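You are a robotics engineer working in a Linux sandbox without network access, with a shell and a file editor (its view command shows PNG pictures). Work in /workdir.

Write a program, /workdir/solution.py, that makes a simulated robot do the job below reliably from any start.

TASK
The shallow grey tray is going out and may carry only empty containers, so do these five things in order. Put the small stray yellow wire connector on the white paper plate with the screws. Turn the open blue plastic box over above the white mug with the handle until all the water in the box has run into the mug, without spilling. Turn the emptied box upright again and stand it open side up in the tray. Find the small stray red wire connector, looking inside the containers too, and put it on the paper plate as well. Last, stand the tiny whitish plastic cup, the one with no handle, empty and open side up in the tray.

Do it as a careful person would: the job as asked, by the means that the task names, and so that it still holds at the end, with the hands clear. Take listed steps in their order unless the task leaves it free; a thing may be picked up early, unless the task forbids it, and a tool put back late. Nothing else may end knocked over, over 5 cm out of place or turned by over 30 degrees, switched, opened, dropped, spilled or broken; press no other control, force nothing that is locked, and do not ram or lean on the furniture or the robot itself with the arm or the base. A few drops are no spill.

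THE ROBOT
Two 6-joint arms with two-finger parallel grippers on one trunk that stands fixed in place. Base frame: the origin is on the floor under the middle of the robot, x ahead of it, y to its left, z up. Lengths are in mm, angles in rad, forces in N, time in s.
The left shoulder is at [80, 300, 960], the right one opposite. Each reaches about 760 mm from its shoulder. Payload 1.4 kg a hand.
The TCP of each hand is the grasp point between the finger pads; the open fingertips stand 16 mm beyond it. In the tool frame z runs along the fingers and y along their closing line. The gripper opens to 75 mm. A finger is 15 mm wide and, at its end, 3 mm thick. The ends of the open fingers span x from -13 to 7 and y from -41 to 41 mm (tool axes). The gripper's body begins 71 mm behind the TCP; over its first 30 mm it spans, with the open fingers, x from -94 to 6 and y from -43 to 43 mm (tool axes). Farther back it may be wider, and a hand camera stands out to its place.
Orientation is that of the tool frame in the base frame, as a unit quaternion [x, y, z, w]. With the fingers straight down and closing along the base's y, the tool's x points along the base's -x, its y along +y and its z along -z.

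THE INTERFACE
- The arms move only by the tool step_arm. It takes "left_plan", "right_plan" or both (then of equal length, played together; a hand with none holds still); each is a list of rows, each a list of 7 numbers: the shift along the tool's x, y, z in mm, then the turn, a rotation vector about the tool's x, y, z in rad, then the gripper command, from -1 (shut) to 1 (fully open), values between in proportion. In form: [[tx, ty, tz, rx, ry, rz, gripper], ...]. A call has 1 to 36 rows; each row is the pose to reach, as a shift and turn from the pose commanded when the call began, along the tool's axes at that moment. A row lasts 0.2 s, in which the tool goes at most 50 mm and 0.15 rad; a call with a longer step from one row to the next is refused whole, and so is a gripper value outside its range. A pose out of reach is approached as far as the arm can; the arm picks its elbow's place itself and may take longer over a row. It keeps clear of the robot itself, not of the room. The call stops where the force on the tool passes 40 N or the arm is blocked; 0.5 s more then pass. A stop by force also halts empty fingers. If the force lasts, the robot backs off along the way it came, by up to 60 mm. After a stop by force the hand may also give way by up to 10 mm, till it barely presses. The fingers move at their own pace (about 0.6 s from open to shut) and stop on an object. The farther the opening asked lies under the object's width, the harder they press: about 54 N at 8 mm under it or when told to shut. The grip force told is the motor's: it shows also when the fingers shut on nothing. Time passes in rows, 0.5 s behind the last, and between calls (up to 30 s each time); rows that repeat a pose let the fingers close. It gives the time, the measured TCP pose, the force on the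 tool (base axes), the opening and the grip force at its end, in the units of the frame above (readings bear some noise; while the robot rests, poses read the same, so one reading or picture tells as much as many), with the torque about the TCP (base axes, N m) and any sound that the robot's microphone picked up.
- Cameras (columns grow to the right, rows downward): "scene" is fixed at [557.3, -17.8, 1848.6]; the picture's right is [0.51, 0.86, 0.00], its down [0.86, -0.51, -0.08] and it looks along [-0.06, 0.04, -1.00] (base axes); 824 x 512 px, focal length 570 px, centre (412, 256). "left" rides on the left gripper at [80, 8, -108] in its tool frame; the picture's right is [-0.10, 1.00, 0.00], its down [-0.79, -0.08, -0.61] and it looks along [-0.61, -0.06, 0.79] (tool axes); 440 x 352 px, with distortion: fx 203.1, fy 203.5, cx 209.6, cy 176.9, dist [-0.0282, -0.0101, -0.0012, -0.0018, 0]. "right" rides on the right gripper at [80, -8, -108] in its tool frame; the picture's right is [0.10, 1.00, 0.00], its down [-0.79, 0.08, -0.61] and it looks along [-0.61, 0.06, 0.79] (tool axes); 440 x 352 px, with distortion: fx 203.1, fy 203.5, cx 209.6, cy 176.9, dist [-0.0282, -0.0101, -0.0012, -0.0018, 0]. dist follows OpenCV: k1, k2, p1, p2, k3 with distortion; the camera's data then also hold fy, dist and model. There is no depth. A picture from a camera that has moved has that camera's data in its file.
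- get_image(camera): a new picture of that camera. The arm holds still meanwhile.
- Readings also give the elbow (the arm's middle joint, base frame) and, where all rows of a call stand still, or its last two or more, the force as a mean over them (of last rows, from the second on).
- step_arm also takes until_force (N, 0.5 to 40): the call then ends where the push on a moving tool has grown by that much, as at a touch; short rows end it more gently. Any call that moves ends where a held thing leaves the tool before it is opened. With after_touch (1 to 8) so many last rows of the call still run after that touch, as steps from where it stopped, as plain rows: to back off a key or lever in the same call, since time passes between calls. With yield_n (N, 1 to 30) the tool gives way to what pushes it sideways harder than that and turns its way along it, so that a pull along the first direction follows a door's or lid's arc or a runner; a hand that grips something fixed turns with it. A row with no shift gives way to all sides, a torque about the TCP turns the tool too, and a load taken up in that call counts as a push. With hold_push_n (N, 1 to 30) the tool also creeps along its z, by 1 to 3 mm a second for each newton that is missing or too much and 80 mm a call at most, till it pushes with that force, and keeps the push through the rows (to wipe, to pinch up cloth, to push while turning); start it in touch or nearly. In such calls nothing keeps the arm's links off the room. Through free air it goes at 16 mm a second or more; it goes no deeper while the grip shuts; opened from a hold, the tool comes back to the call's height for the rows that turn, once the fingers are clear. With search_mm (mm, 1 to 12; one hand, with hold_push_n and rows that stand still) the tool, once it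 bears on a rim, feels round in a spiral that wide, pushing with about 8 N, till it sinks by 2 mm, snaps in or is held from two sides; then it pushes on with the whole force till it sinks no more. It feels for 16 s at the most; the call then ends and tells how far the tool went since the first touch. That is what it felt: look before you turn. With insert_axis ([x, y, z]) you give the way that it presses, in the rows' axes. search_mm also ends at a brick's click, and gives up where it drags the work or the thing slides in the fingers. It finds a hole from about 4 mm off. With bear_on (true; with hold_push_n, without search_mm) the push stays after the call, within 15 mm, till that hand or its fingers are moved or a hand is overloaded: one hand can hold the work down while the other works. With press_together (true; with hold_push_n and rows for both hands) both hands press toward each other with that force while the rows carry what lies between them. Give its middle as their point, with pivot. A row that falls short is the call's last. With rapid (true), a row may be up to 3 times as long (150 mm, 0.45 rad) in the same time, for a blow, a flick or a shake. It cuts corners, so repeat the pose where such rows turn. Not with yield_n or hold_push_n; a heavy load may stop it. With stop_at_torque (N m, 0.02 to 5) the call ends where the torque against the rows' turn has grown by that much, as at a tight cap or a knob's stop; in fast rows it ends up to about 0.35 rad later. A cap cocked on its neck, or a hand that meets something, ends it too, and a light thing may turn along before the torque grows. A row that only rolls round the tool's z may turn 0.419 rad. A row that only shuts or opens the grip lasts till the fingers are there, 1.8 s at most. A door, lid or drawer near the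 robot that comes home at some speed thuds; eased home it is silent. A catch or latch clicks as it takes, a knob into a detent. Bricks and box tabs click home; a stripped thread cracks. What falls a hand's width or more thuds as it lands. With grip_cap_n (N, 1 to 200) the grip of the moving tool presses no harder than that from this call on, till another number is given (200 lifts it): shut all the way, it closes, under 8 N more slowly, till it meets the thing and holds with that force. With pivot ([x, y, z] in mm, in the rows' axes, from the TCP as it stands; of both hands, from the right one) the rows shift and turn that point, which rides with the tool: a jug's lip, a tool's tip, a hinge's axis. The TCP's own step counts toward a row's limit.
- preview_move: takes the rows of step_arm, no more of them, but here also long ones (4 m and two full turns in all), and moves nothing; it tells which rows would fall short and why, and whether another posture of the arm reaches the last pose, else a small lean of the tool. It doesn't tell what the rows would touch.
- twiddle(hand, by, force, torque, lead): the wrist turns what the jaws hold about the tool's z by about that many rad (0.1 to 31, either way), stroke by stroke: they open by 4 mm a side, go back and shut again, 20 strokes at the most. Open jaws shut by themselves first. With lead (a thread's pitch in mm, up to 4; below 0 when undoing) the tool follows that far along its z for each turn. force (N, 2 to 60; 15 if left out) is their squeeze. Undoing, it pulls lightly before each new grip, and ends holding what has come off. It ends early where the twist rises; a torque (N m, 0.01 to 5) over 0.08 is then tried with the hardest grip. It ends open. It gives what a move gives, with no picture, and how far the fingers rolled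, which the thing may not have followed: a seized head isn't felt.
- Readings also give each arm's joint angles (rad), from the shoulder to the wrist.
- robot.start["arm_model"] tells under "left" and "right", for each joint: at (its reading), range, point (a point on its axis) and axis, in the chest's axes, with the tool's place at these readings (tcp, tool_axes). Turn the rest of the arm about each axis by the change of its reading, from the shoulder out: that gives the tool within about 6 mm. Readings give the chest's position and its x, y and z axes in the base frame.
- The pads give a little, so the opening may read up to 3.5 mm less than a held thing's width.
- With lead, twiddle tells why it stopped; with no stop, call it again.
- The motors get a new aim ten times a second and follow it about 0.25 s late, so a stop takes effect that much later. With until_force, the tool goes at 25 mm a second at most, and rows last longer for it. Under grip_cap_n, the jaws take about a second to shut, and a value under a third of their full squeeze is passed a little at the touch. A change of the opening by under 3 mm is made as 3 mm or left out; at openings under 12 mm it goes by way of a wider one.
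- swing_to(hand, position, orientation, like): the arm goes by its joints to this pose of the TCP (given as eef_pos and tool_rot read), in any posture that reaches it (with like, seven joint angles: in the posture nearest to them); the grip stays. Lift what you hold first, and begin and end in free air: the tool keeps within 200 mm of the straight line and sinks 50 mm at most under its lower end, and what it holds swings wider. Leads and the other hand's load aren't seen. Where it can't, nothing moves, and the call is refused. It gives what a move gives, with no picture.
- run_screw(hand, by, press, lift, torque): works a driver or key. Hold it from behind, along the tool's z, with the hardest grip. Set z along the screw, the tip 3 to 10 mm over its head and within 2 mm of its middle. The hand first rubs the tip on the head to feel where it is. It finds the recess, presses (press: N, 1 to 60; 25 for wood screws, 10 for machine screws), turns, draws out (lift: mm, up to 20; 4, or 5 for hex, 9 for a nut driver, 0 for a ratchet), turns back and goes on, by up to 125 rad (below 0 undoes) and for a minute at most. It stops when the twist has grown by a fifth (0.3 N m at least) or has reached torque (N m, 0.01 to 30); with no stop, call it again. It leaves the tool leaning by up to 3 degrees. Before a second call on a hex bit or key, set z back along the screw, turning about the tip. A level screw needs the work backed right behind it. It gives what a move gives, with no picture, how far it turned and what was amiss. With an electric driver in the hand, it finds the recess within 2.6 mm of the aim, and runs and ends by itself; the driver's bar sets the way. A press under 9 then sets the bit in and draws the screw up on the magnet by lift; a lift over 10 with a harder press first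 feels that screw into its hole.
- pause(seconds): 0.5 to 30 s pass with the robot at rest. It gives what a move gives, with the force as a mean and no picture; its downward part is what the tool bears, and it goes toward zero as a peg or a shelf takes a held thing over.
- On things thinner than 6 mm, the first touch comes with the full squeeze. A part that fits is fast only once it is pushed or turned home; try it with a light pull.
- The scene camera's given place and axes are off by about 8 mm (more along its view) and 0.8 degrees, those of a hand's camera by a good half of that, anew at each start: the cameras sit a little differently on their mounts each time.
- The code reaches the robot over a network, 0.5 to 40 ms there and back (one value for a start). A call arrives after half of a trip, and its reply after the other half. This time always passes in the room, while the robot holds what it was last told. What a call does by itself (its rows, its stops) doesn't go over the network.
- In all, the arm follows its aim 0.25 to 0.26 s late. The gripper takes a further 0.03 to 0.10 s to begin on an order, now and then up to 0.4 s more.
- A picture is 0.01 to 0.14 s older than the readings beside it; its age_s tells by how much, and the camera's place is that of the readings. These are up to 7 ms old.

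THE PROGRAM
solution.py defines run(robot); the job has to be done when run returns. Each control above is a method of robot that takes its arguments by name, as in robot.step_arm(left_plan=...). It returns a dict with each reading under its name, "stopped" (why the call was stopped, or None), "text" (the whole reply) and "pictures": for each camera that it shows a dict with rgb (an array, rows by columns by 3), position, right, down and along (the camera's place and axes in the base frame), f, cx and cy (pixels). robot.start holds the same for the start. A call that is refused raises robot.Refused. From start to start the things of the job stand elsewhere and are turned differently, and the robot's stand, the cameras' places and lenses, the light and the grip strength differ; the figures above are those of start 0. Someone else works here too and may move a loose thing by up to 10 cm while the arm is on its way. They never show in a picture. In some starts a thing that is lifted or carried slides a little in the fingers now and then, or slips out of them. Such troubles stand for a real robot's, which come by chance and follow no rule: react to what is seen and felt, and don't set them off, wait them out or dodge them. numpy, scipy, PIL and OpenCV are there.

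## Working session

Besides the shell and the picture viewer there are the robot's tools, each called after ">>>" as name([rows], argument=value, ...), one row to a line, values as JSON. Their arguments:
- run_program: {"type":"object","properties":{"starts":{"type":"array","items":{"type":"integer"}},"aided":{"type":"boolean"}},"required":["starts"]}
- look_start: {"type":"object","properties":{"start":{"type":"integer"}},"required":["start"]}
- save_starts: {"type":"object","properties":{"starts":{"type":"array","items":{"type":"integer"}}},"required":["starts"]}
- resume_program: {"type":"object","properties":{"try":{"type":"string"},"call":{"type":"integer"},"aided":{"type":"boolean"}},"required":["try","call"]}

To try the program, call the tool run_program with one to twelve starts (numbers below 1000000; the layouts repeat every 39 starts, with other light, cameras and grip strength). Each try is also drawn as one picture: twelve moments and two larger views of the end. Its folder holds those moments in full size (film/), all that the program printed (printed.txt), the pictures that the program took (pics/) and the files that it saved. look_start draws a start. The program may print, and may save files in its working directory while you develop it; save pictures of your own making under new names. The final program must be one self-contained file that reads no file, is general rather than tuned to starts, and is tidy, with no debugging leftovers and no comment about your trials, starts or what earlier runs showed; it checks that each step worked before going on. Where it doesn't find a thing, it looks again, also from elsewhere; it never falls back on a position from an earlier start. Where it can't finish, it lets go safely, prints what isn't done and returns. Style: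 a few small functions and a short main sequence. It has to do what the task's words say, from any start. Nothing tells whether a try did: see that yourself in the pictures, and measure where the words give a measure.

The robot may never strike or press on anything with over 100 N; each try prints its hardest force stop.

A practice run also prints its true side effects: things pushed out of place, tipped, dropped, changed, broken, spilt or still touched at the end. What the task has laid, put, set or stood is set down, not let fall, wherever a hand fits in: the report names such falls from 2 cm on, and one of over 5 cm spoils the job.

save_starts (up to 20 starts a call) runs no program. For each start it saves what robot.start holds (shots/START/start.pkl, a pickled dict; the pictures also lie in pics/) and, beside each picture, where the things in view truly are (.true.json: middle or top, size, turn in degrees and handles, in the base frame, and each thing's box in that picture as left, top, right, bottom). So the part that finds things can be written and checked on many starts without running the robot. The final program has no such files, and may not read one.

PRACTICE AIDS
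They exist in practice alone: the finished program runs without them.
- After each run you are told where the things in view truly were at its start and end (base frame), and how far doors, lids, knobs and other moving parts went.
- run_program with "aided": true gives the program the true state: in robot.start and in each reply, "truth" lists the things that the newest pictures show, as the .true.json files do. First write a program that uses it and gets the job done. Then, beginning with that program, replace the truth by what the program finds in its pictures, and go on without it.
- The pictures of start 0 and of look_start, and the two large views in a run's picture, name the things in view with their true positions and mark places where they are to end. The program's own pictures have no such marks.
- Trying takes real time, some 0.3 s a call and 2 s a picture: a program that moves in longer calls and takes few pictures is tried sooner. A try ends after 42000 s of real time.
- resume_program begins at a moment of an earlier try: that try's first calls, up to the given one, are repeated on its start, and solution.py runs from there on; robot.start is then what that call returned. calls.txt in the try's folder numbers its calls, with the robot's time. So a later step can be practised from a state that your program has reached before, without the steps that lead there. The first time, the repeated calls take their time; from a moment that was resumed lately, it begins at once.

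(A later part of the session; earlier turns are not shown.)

View /workdir/runs/010_start44/film.png

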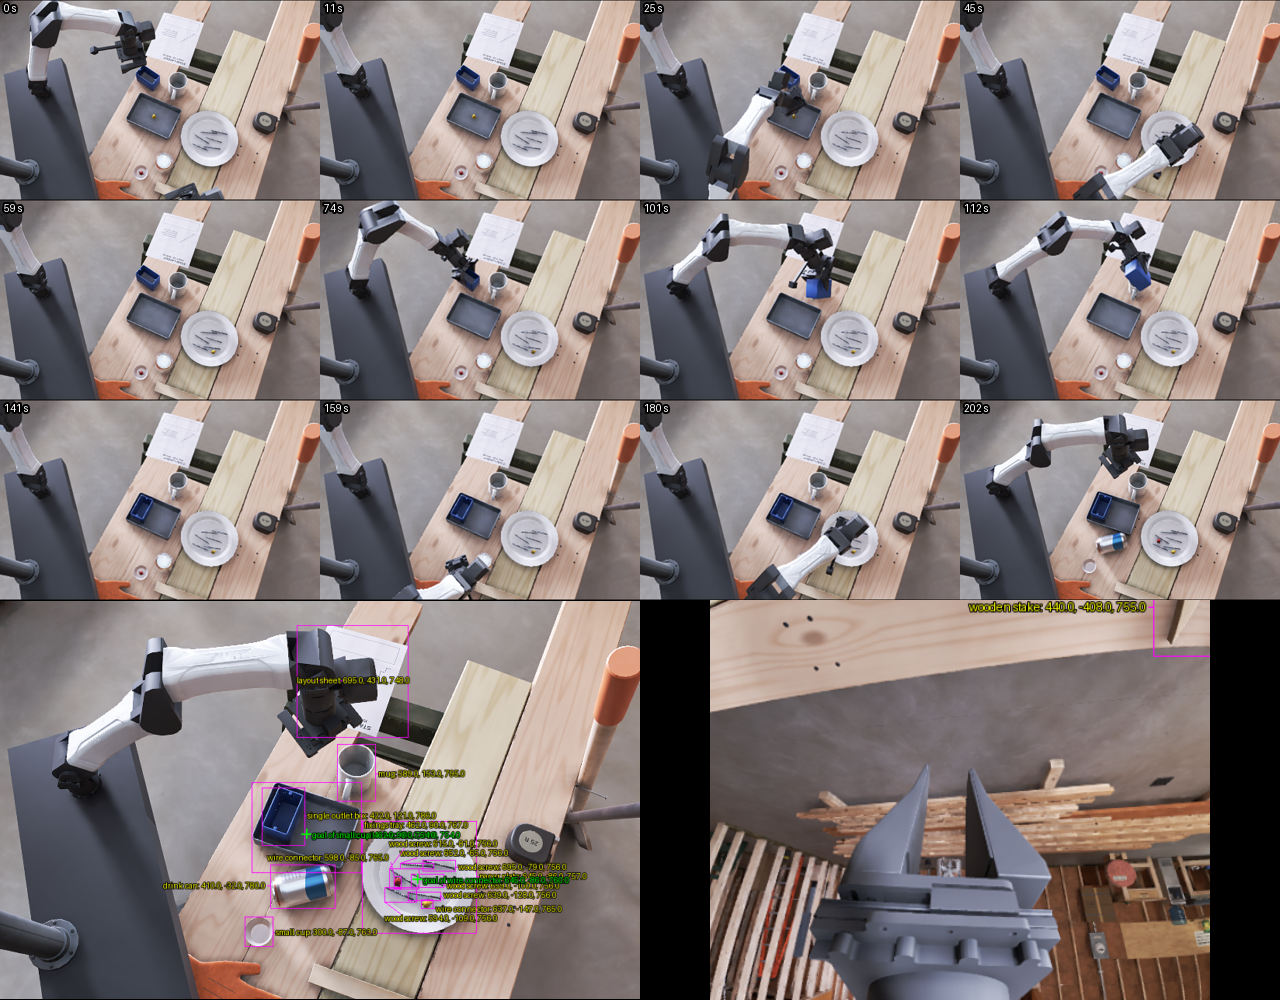

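```bash
cd /workdir; wc -l src/*; cat src/10_base.py src/35_kin.py
```

```text
  164 src/10_base.py
  173 src/20_vision.py
   55 src/25_track.py
  211 src/27_find.py
   56 src/30_hand.py
   53 src/35_kin.py
   42 src/38_drift.py
  178 src/40_arm.py
  142 src/50_plan.py
  172 src/60_steps.py
 1246 total
import copy
from collections import namedtuple

import cv2
import numpy as np
from scipy.optimize import least_squares
from scipy.spatial.transform import Rotation

BENCH = 747.0                       # height of the bench top
UP = np.array([0.0, 0.0, 1.0])
RNG = np.random.default_rng(0)


class Failed(Exception):
    """A step did not work."""


# ---------------------------------------------------------------- geometry

def frame(place=(0, 0, 0), turn=None):
    """4x4 poses from places and rotation matrices; either may be a stack."""
    place, turn = np.asarray(place, float), np.eye(3) if turn is None else turn
    pose = np.zeros(np.broadcast_shapes(place.shape[:-1], turn.shape[:-2]) + (4, 4))
    pose[..., :3, :3], pose[..., :3, 3], pose[..., 3, 3] = turn, place, 1
    return pose


def spin(vector):
    """Rotation matrices from rotation vectors."""
    vector = np.asarray(vector, float)
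    return Rotation.from_rotvec(vector.reshape(-1, 3)).as_matrix().reshape(vector.shape + (3,))


def about(axis, angle):
    return spin(np.multiply.outer(angle, np.eye(3)['xyz'.index(axis)]))


def rotvec(matrix):
    return Rotation.from_matrix(matrix.reshape(-1, 3, 3)).as_rotvec().reshape(matrix.shape[:-1])


def inv(pose):
    return np.linalg.inv(pose)


def norm(vector):
    return np.linalg.norm(vector, axis=-1)


def unit(vector):
    return vector / (norm(vector)[..., None] + 1e-9)


def apply(pose, points):
    """Points (n, 3) carried by one pose or by a stack of poses."""
    return points @ np.swapaxes(pose[..., :3, :3], -1, -2) + pose[..., None, :3, 3]


def nudged(pose, change):
    """The pose shifted by change[:3] and turned about its own origin by change[3:], in base axes."""
    change = np.asarray(change, float)
    return frame(pose[..., :3, 3] + change[..., :3], spin(change[..., 3:]) @ pose[..., :3, :3])


def gap(pose, goal):
    """The change that nudges pose onto goal."""
    turn = rotvec(goal[..., :3, :3] @ np.swapaxes(pose[..., :3, :3], -1, -2))
    return np.concatenate([goal[..., :3, 3] - pose[..., :3, 3], turn], -1)


def shifted(pose, shift):
    return frame(pose[..., :3, 3] + shift, pose[..., :3, :3])


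def between(start, goal, share):
    """Poses on the straight way from start to goal."""
    return nudged(start, np.multiply.outer(share, gap(start, goal)))


def heading(pose):
    return np.arctan2(pose[..., 1, 0], pose[..., 0, 0])


class Shape:
    """An upright solid: a rectangle (half sides a, b) rounded by a radius that goes from foot to top."""

    def __init__(self, a, b, foot, top, height, wall=0.0, floor=None):
        self.a, self.b, self.foot, self.top, self.height = a, b, foot, top, height
        self.wall, self.floor = wall, floor
        self.reach = np.hypot(a, b) + max(foot, top)

    def ring(self, z, inset=0.0, count=64):
        """Evenly spaced points of the outline at height z, and their outward normals."""
        angle = np.linspace(0, 2 * np.pi, 81) + 0.01
        normal = np.c_[np.cos(angle), np.sin(angle)]
        core = np.sign(normal) * [self.a, self.b]
        run = np.r_[0, np.cumsum(norm(np.diff(core + self.top * normal, axis=0)))]
        at = np.linspace(0, run[-1], count, endpoint=False)
        core, normal = (np.c_[np.interp(at, run, v[:, 0]), np.interp(at, run, v[:, 1])] for v in (core, normal))
        normal = unit(normal)
        return np.c_[core + (self.radius(z) - inset) * normal, np.full(count, z)], np.c_[normal, np.zeros(count)]

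    def radius(self, z):
        return self.foot + (self.top - self.foot) * np.clip(z / self.height, 0, 1)

    def beside(self, p):
        """Level distance of points from the outer wall, negative inside."""
        x, y = np.abs(p[..., 0]) - self.a, np.abs(p[..., 1]) - self.b
        core = np.hypot(np.maximum(x, 0), np.maximum(y, 0)) + np.minimum(np.maximum(x, y), 0)
        return core - self.radius(p[..., 2])

    def distance(self, p, hollow=True):
        """Distance of points from the solid, or from its wall and floor if it is a container."""
        side, over = self.beside(p), p[..., 2] - self.height
        if hollow and self.floor is not None:
            floor = np.maximum(side, p[..., 2] - self.floor)
            side = np.maximum(side, -side - self.wall)
            return np.minimum(floor, np.hypot(np.maximum(side, 0), np.maximum(over, 0)))
        return np.hypot(np.maximum(side, 0), np.maximum(over, 0)) + np.minimum(np.maximum(side, over), 0)

    def skin(self, count=24, levels=4):
        return np.concatenate([self.ring(z, count=count)[0] for z in np.linspace(0, self.height, levels)])

    def edges(self, eye):
        """Points and tangents of the edges that show from eye (all in the shape's own frame)."""
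        density = 2 if norm(eye) < 190 else 1
        count = int(np.clip(1.5 * self.reach * density, 40, 160))
        (top, normal), foot = self.ring(self.height, count=count), self.ring(0, count=count)[0]
        tangent, rise = np.cross(UP, normal), top - foot
        front = np.sum(np.cross(tangent, rise) * (eye - foot), 1) > 0
        rim = np.ones(count, bool) if eye[2] > self.height else front
        parts = [(top[rim], tangent[rim]), (foot[front][::3 - density], tangent[front][::3 - density])]
        if self.wall and eye[2] > self.height:
            parts.append((self.ring(self.height, self.wall, count)[0], tangent))
        along = np.linspace(0.1, 0.9, int(self.height * density / 5))[:, None]
        for i in np.flatnonzero(front != np.roll(front, 1)):
            i = i if front[i] else i - 1
            parts.append((foot[i] + along * rise[i], np.tile(unit(rise[i]), (len(along), 1))))
        return [np.concatenate(part) for part in zip(*parts)]


CONNECTOR = Shape(0, 0, 6.6, 3.7, 26)
SHAPES = {
    'tray': Shape(88, 58, 11.6, 11.6, 40, wall=2, floor=4),
    'plate': Shape(0, 0, 85, 117.7, 19, floor=4),
    'box': Shape(43.5, 24.5, 4, 4, 70, wall=2.5, floor=3),
    'mug': Shape(0, 0, 39, 39, 95, wall=4, floor=6),
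    'handle': Shape(14, 0, 7, 7, 82),
    'cup': Shape(0, 0, 19, 28, 31, wall=0.8, floor=4),
    'can': Shape(0, 0, 33, 33, 122),
    'yellow': CONNECTOR,
    'red': CONNECTOR,
}
CONNECTORS = ('yellow', 'red')
GOALS = {'yellow': 'plate', 'box': 'tray', 'red': 'plate', 'cup': 'tray'}       # what goes where, in the order of the job


def without(things, *names):
    return {name: pose for name, pose in things.items() if name not in names}


def within(base, name, pose, margin=0):
    """Whether a pose lies over the floor of the container that stands at base."""
    return SHAPES[name].beside((pose[:3, 3] - base[:3, 3]) @ base[:3, :3]) < -margin


# ---------------------------------------------------------------- the arm's joints

JOINTS = [0, 1, 3, 4, 5, 6]         # the readings hold a dummy at index 2
LEAST_BEND = 0.62                   # the hand's true place is unsteady when the elbow is any straighter


class Linkage:
    """Forward and inverse kinematics of one arm, from the model that the robot gives."""

    def __init__(self, start, side):
        model = start['arm_model'][side]
        chest = frame(start['chest position'], np.array(start['chest axes']).T)
        self.zero, self.limits = np.array(model['at'])[JOINTS], np.array(model['range'])[JOINTS]
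        self.limits[2, 0] = LEAST_BEND
        self.points = apply(chest, np.array(model['point'])[JOINTS])
        self.axes = unit(np.array(model['axis'])[JOINTS] @ chest[:3, :3].T)
        self.tool = chest @ frame(model['tcp'], spin(rotvec(np.array(model['tool_axes']).T)))
        self.sign = np.sign(self.axes[0, 2])
        square = np.array([0, 0, np.pi / 2, 0, np.pi / 2, 0])       # upper arm upright, all the rest level
        tool, (base, shoulder, elbow, wrist, swivel, _) = self.forward(square, joints=True)
        self.base, self.offset = np.r_[base[:2], shoulder[2]], shoulder[0] - base[0]
        self.upper, self.fore, self.neck = elbow[2] - shoulder[2], (wrist - elbow)[[0, 2]], swivel[0] - wrist[0]
        self.swivel = apply(inv(tool), np.array([[swivel[0], wrist[1], wrist[2]]]))[0]

    def forward(self, q, joints=False):
        moved, places = np.eye(4), []
        for i, (point, axis) in enumerate(zip(self.points, self.axes)):
            places.append(apply(moved, point[None])[..., 0, :])
            turn = spin(np.multiply.outer(q[..., i] - self.zero[i], axis))
            moved = moved @ frame(point - turn @ point, turn)
        return (moved @ self.tool, places) if joints else moved @ self.tool

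    def inverse(self, tool):
        """Joint angles for tool poses, elbow up. Out of reach, the elbow's angle is beyond its limit."""
        x, z = tool[..., :3, 0], tool[..., :3, 2]
        wrist = tool[..., :3, 3] + tool[..., :3, :3] @ self.swivel - self.base
        turn = np.arctan2(wrist[..., 1], wrist[..., 0])
        c, s = np.cos(turn), np.sin(turn)
        pitch = (np.arctan2(-z[..., 2], z[..., 0] * c + z[..., 1] * s) + 1.9) % (2 * np.pi) - 1.9
        yaw = np.arcsin(np.clip(z[..., 0] * s - z[..., 1] * c, -1, 1))
        out = np.hypot(wrist[..., 0], wrist[..., 1]) - self.offset - self.neck * np.cos(pitch)
        high = wrist[..., 2] + self.neck * np.sin(pitch)
        fore, crook = norm(self.fore), np.arctan2(self.fore[1], self.fore[0])
        cos_bend = (out ** 2 + high ** 2 - self.upper ** 2 - fore ** 2) / (2 * self.upper * fore)
        bend = np.arccos(np.clip(cos_bend, -1, 1))
        lift = np.arctan2(out, high) - np.arctan2(fore * np.sin(bend), self.upper + fore * np.cos(bend))
        elbow = bend + crook - np.maximum(cos_bend - 1, 0)
        under = np.stack([-np.sin(pitch) * c, -np.sin(pitch) * s, -np.cos(pitch)], -1)
        roll = np.arctan2(np.sum(np.cross(under, x) * z, -1), np.sum(under * x, -1))
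        return np.stack([self.sign * turn, lift, elbow, pitch - lift - elbow + np.pi / 2,
                         np.pi / 2 + self.sign * yaw, self.sign * roll], -1)
```

```bash
cd /workdir; cat src/40_arm.py
```

```text
# ---------------------------------------------------------------- moving and looking

LAG = np.radians([0.15, 0.62, 0.25, 0.25, 0.23, 0.25])      # how far friction keeps each joint behind its aim
PARKED = np.array([-1.05, 0.25, 1.3, 1.15, 1.57, 0])


def clearance(points, things):
    """The least distance of clouds of points (..., n, 3) from the things, the bench and the robot's chest."""
    x, y, z = np.moveaxis(points, -1, 0)
    least = np.minimum.reduce([z - BENCH, np.maximum(x - 168, z - 865), np.hypot(x - 60, np.abs(y) - 300) - 70])
    for name, pose in things.items():
        least = np.minimum(least, SHAPES[name].distance((points - pose[:3, 3]) @ pose[:3, :3]))
    return least.min(-1)


def tilt(pose):
    return np.arccos(np.clip(pose[..., 2, 2], -1, 1))


class Arm:
    """One arm. Poses are true poses of its tool.

    `load` names what it holds with `grip`, `held` is that thing's pose in the tool, `source` its pose when it was taken.
    """

    def __init__(self, robot, side):
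        self.robot, self.side = robot, side
        self.link = Linkage(robot.start, side)
        self.drift = Drift(self.link)
        self.lead, self.opening, self.mount = np.zeros(6), OPEN, None
        self.load = self.grip = self.held = self.source = None
        self.note(robot.start)

    def note(self, reply):
        self.read = frame(reply[self.side + '_eef_pos'], Rotation.from_quat(reply[self.side + '_tool_rot']).as_matrix())
        self.q, self.width = self.link.inverse(self.read), reply[self.side + '_grip_width']

    @property
    def pose(self):
        return self.drift.pose(self.q)

    def slack(self, poses):
        """How far (rad) the nearest joint is from its limit; negative where a pose cannot be reached."""
        q = self.drift.joints(poses, exact=False)
        return np.minimum(q - self.link.limits[:, 0], self.link.limits[:, 1] - q).min(-1)

    def cloud(self):
        """Points of the hand and its load, in the tool frame."""
        points = hand_points(self.width)
        return np.r_[points, apply(self.held, SHAPES[self.load].skin(32, 5))] if self.load else points

    def headroom(self):
        return apply(self.pose, self.cloud())[:, 2].min() - BENCH

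    def mask(self, view):
        """Marks the pixels that this arm covers in a picture from above."""
        view.cover(apply(self.pose, self.cloud()), 0)
        joints, girth = self.link.forward(self.q, joints=True)[1], 42 * np.r_[np.eye(3), -np.eye(3)]
        for start, end in zip(joints[1:], joints[2:]):
            view.cover(np.r_[start + girth, end + girth], 0)

    def play(self, joints, **options):
        """Runs through joint readings, one to a row, leading each joint by its friction."""
        for first in range(0, len(joints), 36):
            origin, last, rows = inv(self.link.forward(self.q + self.lead)), self.q, []
            for q in joints[first:first + 36]:
                self.lead, last = np.clip(self.lead + 6 * (q - last), -LAG, LAG), q
                step = origin @ self.link.forward(q + self.lead)
                rows.append([*step[:3, 3], *rotvec(step[:3, :3]), 2 * self.opening / OPEN - 1])
            reply = self.robot.step_arm(**{self.side + '_plan': np.array(rows).tolist()}, **options)
            self.note(reply)
            if self.load and self.width < self.grip.widths[0]:
                lost, self.load = self.load, None
                raise Failed(f'the {lost} slipped out of the fingers')
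            if reply['stopped']:
                raise Failed(f"the {self.side} arm was stopped: {reply['stopped']}")

    def sweep(self, joints, pace=1.0):
        """Follows a line of joint readings, easing in and out."""
        joints = np.clip(np.r_[[self.q], joints], *self.link.limits.T)
        poses = self.link.forward(joints)
        steps = gap(poses[:-1], poses[1:])
        run = np.r_[0, np.cumsum(np.maximum(norm(steps[:, :3]) / 36, norm(steps[:, 3:]) / 0.11) / pace + 1e-6)]
        count = int(run[-1]) + 4
        speed = np.minimum(np.minimum(np.arange(count) + 0.5, count - 0.5 - np.arange(count)), 3)
        at = np.r_[np.cumsum(speed) / speed.sum(), 1] * run[-1]
        self.play(np.array([np.interp(at, run, column) for column in joints.T]).T)

    def slide(self, goal, corrections=3):
        """Goes straight to a pose and corrects what friction leaves."""
        self.sweep(self.drift.joints(between(self.pose, goal, np.linspace(0.1, 1, 10))), 0.4)
        for _ in range(corrections):
            if norm(gap(self.pose, goal)[:3]) > 1.5:
                self.play(np.clip(self.drift.joints(np.array([goal] * 2)), *self.link.limits.T))

    def route(self, goal, things):
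        """Joint readings on a clear way to goal, over which a load stays nearly upright."""
        share = np.linspace(0, 1, 31)
        ways = [self.drift.pose(self.q + share[:, None] * (self.drift.joints(goal) - self.q)), between(self.pose, goal, share)]
        cloud, best = self.cloud(), (0, None)
        most_tilt = tilt(self.pose @ self.held) + 0.25 if self.load == 'box' else np.pi
        ends = clearance(apply(np.array([self.pose, goal]), cloud), things)
        wanted = np.minimum(np.minimum(ends[0] - 2 + 150 * share, ends[1] - 2 + 150 * (1 - share)), 30)
        for rise in (0, 30, 60, 100, 150):
            for way in ways:
                way = shifted(way, np.outer(np.minimum(2 * np.sin(np.pi * share), 1), rise * UP))
                joints = np.clip(self.drift.joints(way), *self.link.limits.T)
                way = self.drift.pose(joints)
                if np.abs(np.diff(joints, axis=0)).max() > 0.3 or (self.load and tilt(way @ self.held).max() > most_tilt):
                    continue
                room = clearance(apply(way, cloud), things)
                if np.all(room >= wanted):
                    return joints
                best = max(best, (room[2:-2].min() - 6, joints), key=lambda entry: entry[0])
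        if best[1] is None:
            raise Failed(f'no clear way for the {self.side} hand')
        return best[1]

    def go(self, goal, things):
        self.sweep(self.route(goal, things), 0.45 if self.load == 'box' else 0.8 if self.load else 1)

    def rise(self, height):
        self.slide(shifted(self.pose, height * UP), corrections=0)

    def fingers(self, opening, force=200):
        self.opening = opening
        self.play(np.array([self.q] * 3), grip_cap_n=force)

    def picture(self):
        """A picture from this hand's camera, posed in the tool frame."""
        view = View(self.robot.get_image(camera=self.side)['pictures'][self.side])
        view.pose = inv(self.read) @ view.pose if self.mount is None else self.mount
        return view

    def gauge(self, view, things):
        """Measures from a picture, posed in the tool frame, how a container sits in the fingers."""
        cover_hand(view, np.eye(4), self.width)
        if self.load in LOOKS:
            around = {name: inv(self.pose) @ pose for name, pose in things.items()}
            held, match = refine(view, self.load, self.held, around, [7, 2, 7, 0.02, 0.045, 0.02], WIDE)
            self.held = held if match and match > 0.25 else self.held
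        if self.load:
            view.cover(apply(self.held, SHAPES[self.load].skin()), 6)
        return view

    def locate(self, view, q, bench):
        """Learns where the hand truly was when it took a picture at these joint readings, and poses the picture there."""
        tool = self.drift.pose(q)
        known = self.drift.likeness(q).max(initial=0) > 0.3
        spread = [4] * 3 + [0.015] * 3 if known else [7] * 3 + [0.031] * 3 if len(self.drift.q) else [14] * 3 + [0.06] * 3
        view.pose = tool @ self.mount
        evidence = track(view, bench.ground, bench.things, tool[:3, 3], spread)
        if evidence > 30:
            self.drift.learn(q, view.pose @ inv(self.mount))
        view.pose = self.drift.pose(q) @ self.mount
        return view

    def look(self, bench):
        return self.locate(self.gauge(self.picture(), bench.things), self.q, bench)


def prepare(robot):
    """Moves the arms out of the scene camera's way, takes in the bench and calibrates both hands."""
    arms, firsts = [Arm(robot, side) for side in ('left', 'right')], []
    for arm in arms:
        q, views = arm.q, []
        for share in (0, 0.5, 1):
            if share:
                arm.sweep(q + np.array([[share - 0.25], [share]]) * (PARKED - q))
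            views.append(arm.picture())
        arm.mount = views[0].pose = find_mount(views, arm.width)
        firsts.append((arm.gauge(views[0], {}), q))
    bench = Bench(robot)
    for arm, first in zip(arms, firsts):
        arm.locate(*first, bench)
    return bench, arms
```

```bash
cd /workdir; cat src/50_plan.py src/60_steps.py
```

```text
# ---------------------------------------------------------------- choosing grips, places and the pour

DOWN = np.diag([-1.0, 1.0, -1.0])
HOVER = 65.0                        # the hand comes straight down from this far above a grip, and goes up as far
ALL_ROUND = range(0, 360, 15)

# A grip brings the tool point `pad` to one of the thing's `points`. Of the turns, leans and rolls (degrees) the lean
# `ideal` is liked best. The fingers come `opening` wide, press with `force`, and must stop within `widths`.
Grip = namedtuple('Grip', 'points pad turns leans rolls ideal opening force widths')
STANDING = Grip([(0, 0, 15), (0, 0, 18)], (-1, 0, 7), ALL_ROUND, range(-36, 1, 4), (0,), -20, 25, 15, (6, 22))
LYING = Grip([(-2, 0, 6)], (0, 0, 12), (0, 180), range(-36, 21, 4), (-10, 0, 10), -10, 26, 15, (6, 24))
RIM = Grip([(0, 0, 31)], (-6, 0, -1), ALL_ROUND, range(-36, 9, 6), (-11, 0, 11), -15, 69, 5, (42, 60))
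ACROSS = Grip([(x, 0, 45) for x in (0, -15, 15)], (-4, 0, 0), (0, 180), range(-50, 51, 10), (0,), -20, OPEN, 200, (50, 62))
END_WALL = Grip([(x, 0, 56) for x in (-46, 46)], (2, 0, 5), (90, 270), range(-45, 16, 10), (0,), -25, 28, 200, (0.8, 14))
GRIPS = {'yellow': STANDING, 'red': STANDING, 'cup': RIM, 'box': ACROSS}


def combinations(*lists):
    return [column.ravel() for column in np.meshgrid(*lists, indexing='ij')]


def strain(slack):
    """The cost of working near a joint's limit."""
    return np.where(slack < 0.03, np.inf, 3 * ramp(slack, 0.2, 0.03) ** 2)


def crowding(room, least, enough):
    """The cost of working near other things."""
    return np.where(room < least, np.inf, 3 * ramp(room, enough, least) ** 2)


def reach_cost(arm, name, tools, opening, things):
    """The cost of coming straight down to these tool poses, opened round a thing, and of going up again."""
    cost = strain(np.min([arm.slack(shifted(tools, rise * UP)) for rise in (0, HOVER / 2, HOVER)], 0))
    fit, points = np.isfinite(cost), hand_points(opening)
    tips, body = points[:, 2] > -22, points[:, 2] < -69
    for part, near, least, enough in ((tips, things, 1, 6), (~tips & ~body, without(things, name), 4, 16), (body, things, 6, 20)):
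        room = [clearance(apply(shifted(tools[fit], rise * UP), points[part]), near) for rise in (0, 12, 30, HOVER)]
        cost[fit] += crowding(np.min(room, 0), least, enough)
    return cost


def holds(arm, name, grip, things):
    """Tool poses, in the thing's own frame, by which this arm can take it, after their costs; the best come first."""
    point, turn, lean, roll = combinations(range(len(grip.points)), grip.turns, grip.leans, grip.rolls)
    turned = about('z', np.radians(turn)) @ DOWN @ about('x', np.radians(roll)) @ about('y', np.radians(lean))
    tools = frame(np.array(grip.points)[point], turned) @ frame(-np.array(grip.pad))
    cost = ((lean - grip.ideal) / 35) ** 2 + (roll / 15) ** 2 + 0.35 * (point > 0) + 0.2 * RNG.random(len(point))
    cost += reach_cost(arm, name, things[name] @ tools, grip.opening, things)
    return [(cost[i], tools[i]) for i in np.argsort(cost) if np.isfinite(cost[i])]


def spots(name, bench):
    """Where a thing may stand on the plate or in the tray, with the cost of each place."""
    things = without(bench.things, name)
    base = things[GOALS[name]]
    x, y, turn = combinations(np.arange(-70, 71, 10), np.arange(-70, 71, 10), np.radians(ALL_ROUND))
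    poses = base @ frame(np.c_[x, y, np.full(len(x), SHAPES[GOALS[name]].floor)], about('z', turn))
    if name in CONNECTORS:
        screws = apply(base, bench.screws)
        cost = crowding(norm(poses[:, None, :2, 3] - screws[:, :2]).min(1, initial=99), 10, 24) + crowding(78 - np.hypot(x, y), 8, 20)
        for other in set(CONNECTORS) & set(things):
            cost += crowding(norm(poses[:, :2, 3] - things[other][:2, 3]), 25, 45)
    else:
        ring = apply(poses, SHAPES[name].ring(SHAPES[name].height, count=32)[0])
        cost = crowding(-SHAPES['tray'].beside(apply(inv(base), ring)).max(1), 8, 18)
        ring[..., 2] = BENCH + 50
        cost += crowding(clearance(ring, without(things, 'tray')), 8, 25)
        if name == 'box':
            end = apply(base, np.array([[55 * -np.sign(base[1, 0]), 0, 50]]))       # the end that stays free for the cup
            cost += crowding(SHAPES['box'].beside(apply(inv(poses), end))[:, 0], 25, 85)
    return poses[np.isfinite(cost)], cost[np.isfinite(cost)]


def handier_spots(arm, bench):
    """Free places on the bench top, near the box, where it would point more toward this arm; with their costs."""
    box, others = bench.things['box'], without(bench.things, 'box')
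    share, aside, turn = combinations(np.arange(0, 0.6, 0.08), range(-45, 46, 15), np.radians(ALL_ROUND))
    inward = gap(box, others['tray'])[:3] * [1, 1, 0]
    places = box[:3, 3] + np.outer(share, inward) + np.outer(aside, unit(np.cross(UP, inward)))
    poses, out = frame(places, about('z', turn)), (places - arm.link.base)[:, :2]
    cost = np.maximum(norm(out) - 440, 0) / 40 + 3 * np.sum(unit(out) * poses[:, :2, 1], 1) ** 2 + (aside / 45) ** 2 + 2 * share
    cost += crowding(clearance(apply(poses, SHAPES['box'].ring(38)[0]), others), 15, 38)
    foot = bench.ground.project(apply(poses, SHAPES['box'].ring(0)[0]))
    fit = np.isfinite(cost) & (sample(bench.top.astype(np.float32), foot).mean(1) > 0.85)
    return poses[fit], cost[fit]


def best_spot(arm, name, grip, hold, places, things):
    """The cheapest of the places for a thing in this hold: its cost and its pose."""
    poses, cost = places
    order = np.argsort(cost + strain(arm.slack(poses @ hold)) + strain(arm.slack(shifted(poses @ hold, HOVER * UP))))[:80]
    cost = cost[order] + reach_cost(arm, name, poses[order] @ hold, grip.opening, without(things, name))
    return (cost.min(), poses[order[cost.argmin()]]) if len(order) else (np.inf, None)


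def pour_path(mug, pour, share):
    """Poses of the box at shares of a pour, with the lowest corner of its rim over the mug.

    A pour is: the way of the tilt in the box's own frame, its first and last heading, and the last tilt.
    """
    way, first, last, angle = pour.T
    spout = np.stack([46 * np.sign(np.cos(way)), 27 * np.sign(np.sin(way)), 70 + 0 * way], -1)
    course, angle = first + np.multiply.outer(share, last - first), np.multiply.outer(share, angle)
    turn = about('z', course) @ about('y', angle) @ about('z', -way)
    height = np.interp(np.degrees(angle), (0, 30, 40, 50, 60, 80, 100), (90, 78, 59, 45, 37, 25, 20))
    lip = mug[:3, 3] - 10 * about('z', course)[..., 0] + np.multiply.outer(SHAPES['mug'].height + height, UP)
    return frame(lip - np.einsum('...ij,...j', turn, spout), turn)


def best_pour(arm, hold, things):
    """The cheapest way to empty the box in this hold: its cost and the pour."""
    ways = np.radians([quarter + side * off for quarter in (0, 180) for side in (-1, 1) for off in (25, 40, 55, 70)])
    way, last, angle = combinations(ways, np.radians(np.arange(0, 360, 10)), np.radians([105, 115, 125]))
    cost = ((np.abs(np.sin(way)) - 0.6) / 0.3) ** 2 + ((np.radians(125) - angle) / 0.2) ** 2
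    fit = np.argsort(cost + strain(arm.slack(pour_path(things['mug'], np.c_[way, last, last, angle], 1) @ hold)))[:80]
    pick, swing = combinations(fit, np.radians([0, -20, 20, -45, 45]))
    pours = np.c_[way[pick], last[pick] + swing, last[pick], angle[pick]]
    boxes = pour_path(things['mug'], pours, np.linspace(0, 1, 11))
    cost = cost[pick] + swing ** 2 + strain(arm.slack(boxes @ hold).min(0))
    fit, others = np.argsort(cost)[:30], without(things, 'box')
    cost = cost[fit] + crowding(clearance(apply(boxes[:, fit] @ hold, hand_points(57)), others).min(0), 10, 30)
    cost += crowding(clearance(apply(boxes[:, fit], SHAPES['box'].skin()), without(others, 'mug')).min(0), 5, 18)
    return cost.min(), pours[fit[cost.argmin()]]


Plan = namedtuple('Plan', 'cost arm grip hold')


def best_plan(arm, name, grip, places, things, pouring=False):
    """The hold that best serves the whole of a thing's trip to one of the places."""
    best = Plan(np.inf, arm, grip, None)
    for cost, hold in holds(arm, name, grip, things):
        if cost < best.cost and pouring:
            cost += best_pour(arm, hold, things)[0]
        if cost < best.cost:
            cost += best_spot(arm, name, grip, hold, places, things)[0]
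        if cost < best.cost:
            best = Plan(cost, arm, grip, hold)
    return best


# ---------------------------------------------------------------- the steps

def pick(plan, name, bench):
    """Takes a thing by the planned hold and lifts it."""
    arm, grip, hold = plan[1:]
    if hold is None:
        raise Failed(f'there is no way to take the {name}')
    arm.grip, arm.opening = grip, grip.opening
    arm.go(shifted(bench.things[name] @ hold, HOVER * UP), bench.things)
    for height in (min(SHAPES[name].height - hold[2, 3] + 22, 45), 0):
        bench.check(arm.look(bench), name)
        arm.slide(shifted(bench.things[name] @ hold, height * UP))
    arm.fingers(0, grip.force)
    if not grip.widths[0] < arm.width < grip.widths[1]:
        raise Failed(f'the fingers missed the {name}')
    arm.load, arm.source = name, bench.things.pop(name)
    arm.held = inv(arm.pose) @ arm.source
    arm.held[1, 3] = inv(hold)[1, 3]                                # the fingers centre what they close on
    arm.rise(HOVER)
    arm.look(bench)


def set_down(arm, spot, bench, base=None):
    """Carries the load to a spot, on the container named base if any, and lets it go there."""
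    name = arm.load
    arm.go(shifted(spot @ inv(arm.held), HOVER * UP), bench.things)
    for height, corrections in ((14, 1), (1, 0)):
        view = arm.look(bench)
        if base:
            on_base = inv(bench.things[base]) @ spot
            bench.check(view, base)
            spot = bench.things[base] @ on_base
        arm.slide(shifted(spot @ inv(arm.held), height * UP), corrections)
    bench.things[name], arm.load = spot, None
    arm.fingers(arm.grip.opening)
    arm.rise(HOVER)


def put(arm, places, bench, base=None):
    cost, spot = best_spot(arm, arm.load, arm.grip, inv(arm.held), places, bench.things)
    if not np.isfinite(cost):
        raise Failed(f'there is no free place for the {arm.load}')
    set_down(arm, spot, bench, base)


def pour(arm, bench):
    """Turns the box over above the mug, lets it drain, and turns it upright again."""
    cost, how = best_pour(arm, inv(arm.held), bench.things)
    if not np.isfinite(cost):
        raise Failed('there is no way to turn the box over above the mug')

    def tools(start, end):
        return pour_path(bench.things['mug'], how, np.linspace(start, end, 13)) @ inv(arm.held)

    arm.go(tools(0, 0)[0], bench.things)
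    try:
        for share in (0, 0.25, 0.5, 0.75):
            view = arm.look(bench)
            if share < 0.3:                                         # no water runs yet
                bench.check(view, 'mug')
                arm.slide(tools(share, share)[0], corrections=1)
            arm.sweep(arm.drift.joints(tools(share, share + 0.25)), 0.25)
        arm.play(np.array([arm.q] * 20))
        if tilt(arm.pose @ arm.held) < np.radians(97):
            raise Failed('the box did not turn over far enough')
        bench.pours += 1
    finally:
        if arm.load:
            arm.sweep(arm.drift.joints(tools(tilt(arm.pose @ arm.held) / how[3], 0)), 0.7)
    arm.look(bench)


def withdraw(arm, bench):
    """Clears the view from above: an empty hand parks, a loaded one draws back and up."""
    if not arm.load and not arm.opening:
        arm.fingers(arm.grip.opening)
    if arm.headroom() < 45:
        arm.rise(HOVER - arm.headroom())
    if arm.load:
        out = (arm.pose[:3, 3] - arm.link.base) * [1, 1, 0]
        arm.go(shifted(arm.pose, unit(out) * max(340 - norm(out), -200) + (140 - arm.headroom()) * UP), bench.things)
    elif np.abs(arm.q - PARKED).max() > 0.1:
        arm.go(arm.drift.pose(PARKED), bench.things)


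def scout(arms, name, bench):
    """Looks with the hands' cameras, from several places, for a thing that does not show from above."""
    for arm in arms:
        for swing in (0, 0.35, 0.7):
            arm.go(arm.drift.pose(np.r_[swing, PARKED[1:]]), bench.things)
            found = bench.find(arm.look(bench), name)
            if found:
                break
        withdraw(arm, bench)
        if found:
            return
    raise Failed(f'the {name} is nowhere to be seen')


def wet(bench):
    """Whether the box has to be poured out: it has not been yet, or water still shows in it after one pour."""
    return bench.pours == 0 or (bench.pours == 1 and 'box' in set(bench.things) - bench.unseen and bench.box_blueness() < 0.3)


def unfinished(bench):
    """The things that the last survey did not show where they belong, in the order of the job."""
    return [name for name, goal in GOALS.items()
            if not {name, goal} <= set(bench.things) - bench.unseen or goal not in holders(bench.things[name], bench.things)
            or (name == 'box' and wet(bench))]


def move(arms, name, bench):
    """Brings a thing to where it belongs; the box is poured out on its way."""
    pouring = name == 'box' and wet(bench)
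    arm = next((arm for arm in arms if arm.load), None)
    for needed in {name, GOALS[name], 'mug' if pouring else name} & bench.unseen:
        if arm:
            raise Failed(f'the {needed} is out of sight')
        scout(arms, needed, bench)
    if arm is None:
        grip = LYING if name in bench.lying else GRIPS[name]
        plans = [best_plan(arm, name, grip, spots(name, bench), bench.things, pouring) for arm in arms]
        plan = min(plans, key=lambda plan: plan.cost)
        if pouring and not np.isfinite(plan.cost):
            return turn_box(min(arms, key=lambda arm: norm(arm.link.base - bench.things['box'][:3, 3])), bench)
        pick(plan, name, bench)
        arm = plan.arm
    if pouring:
        pour(arm, bench)
    put(arm, spots(name, bench), bench, GOALS[name])


def turn_box(arm, bench):
    """Sets the box, which cannot be taken for pouring as it stands, where it can."""
    places = handier_spots(arm, bench)
    plans = [best_plan(arm, 'box', grip, places, bench.things) for grip in (ACROSS, END_WALL)]
    pick(min(plans, key=lambda plan: plan.cost), 'box', bench)
    put(arm, places, bench)


def put_back(arms, bench):
    """Returns what the hands hold to where it stood, and parks them."""
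    for arm in arms:
        withdraw(arm, bench)
        if arm.load:
            set_down(arm, arm.source, bench)
            withdraw(arm, bench)


def run(robot):
    bench, arms = prepare(robot)
    todo, setbacks = list(GOALS), 0
    for attempts_left in range(14, -1, -1):
        try:
            if setbacks > 1 or not attempts_left:
                put_back(arms, bench)
            for arm in arms:
                withdraw(arm, bench)
            bench.survey(arms)
            todo = [arm.load for arm in arms if arm.load] + unfinished(bench)
            if todo and attempts_left:
                move(arms, todo[0], bench)
            setbacks = 0
        except Failed as trouble:
            print(f'Setback: {trouble}.')
            setbacks += 1
        if not todo:
            print('The job is done.')
            return
    print('Not done: ' + '; '.join(f'the {name} to the {GOALS[name]}' for name in todo) + '.')
```

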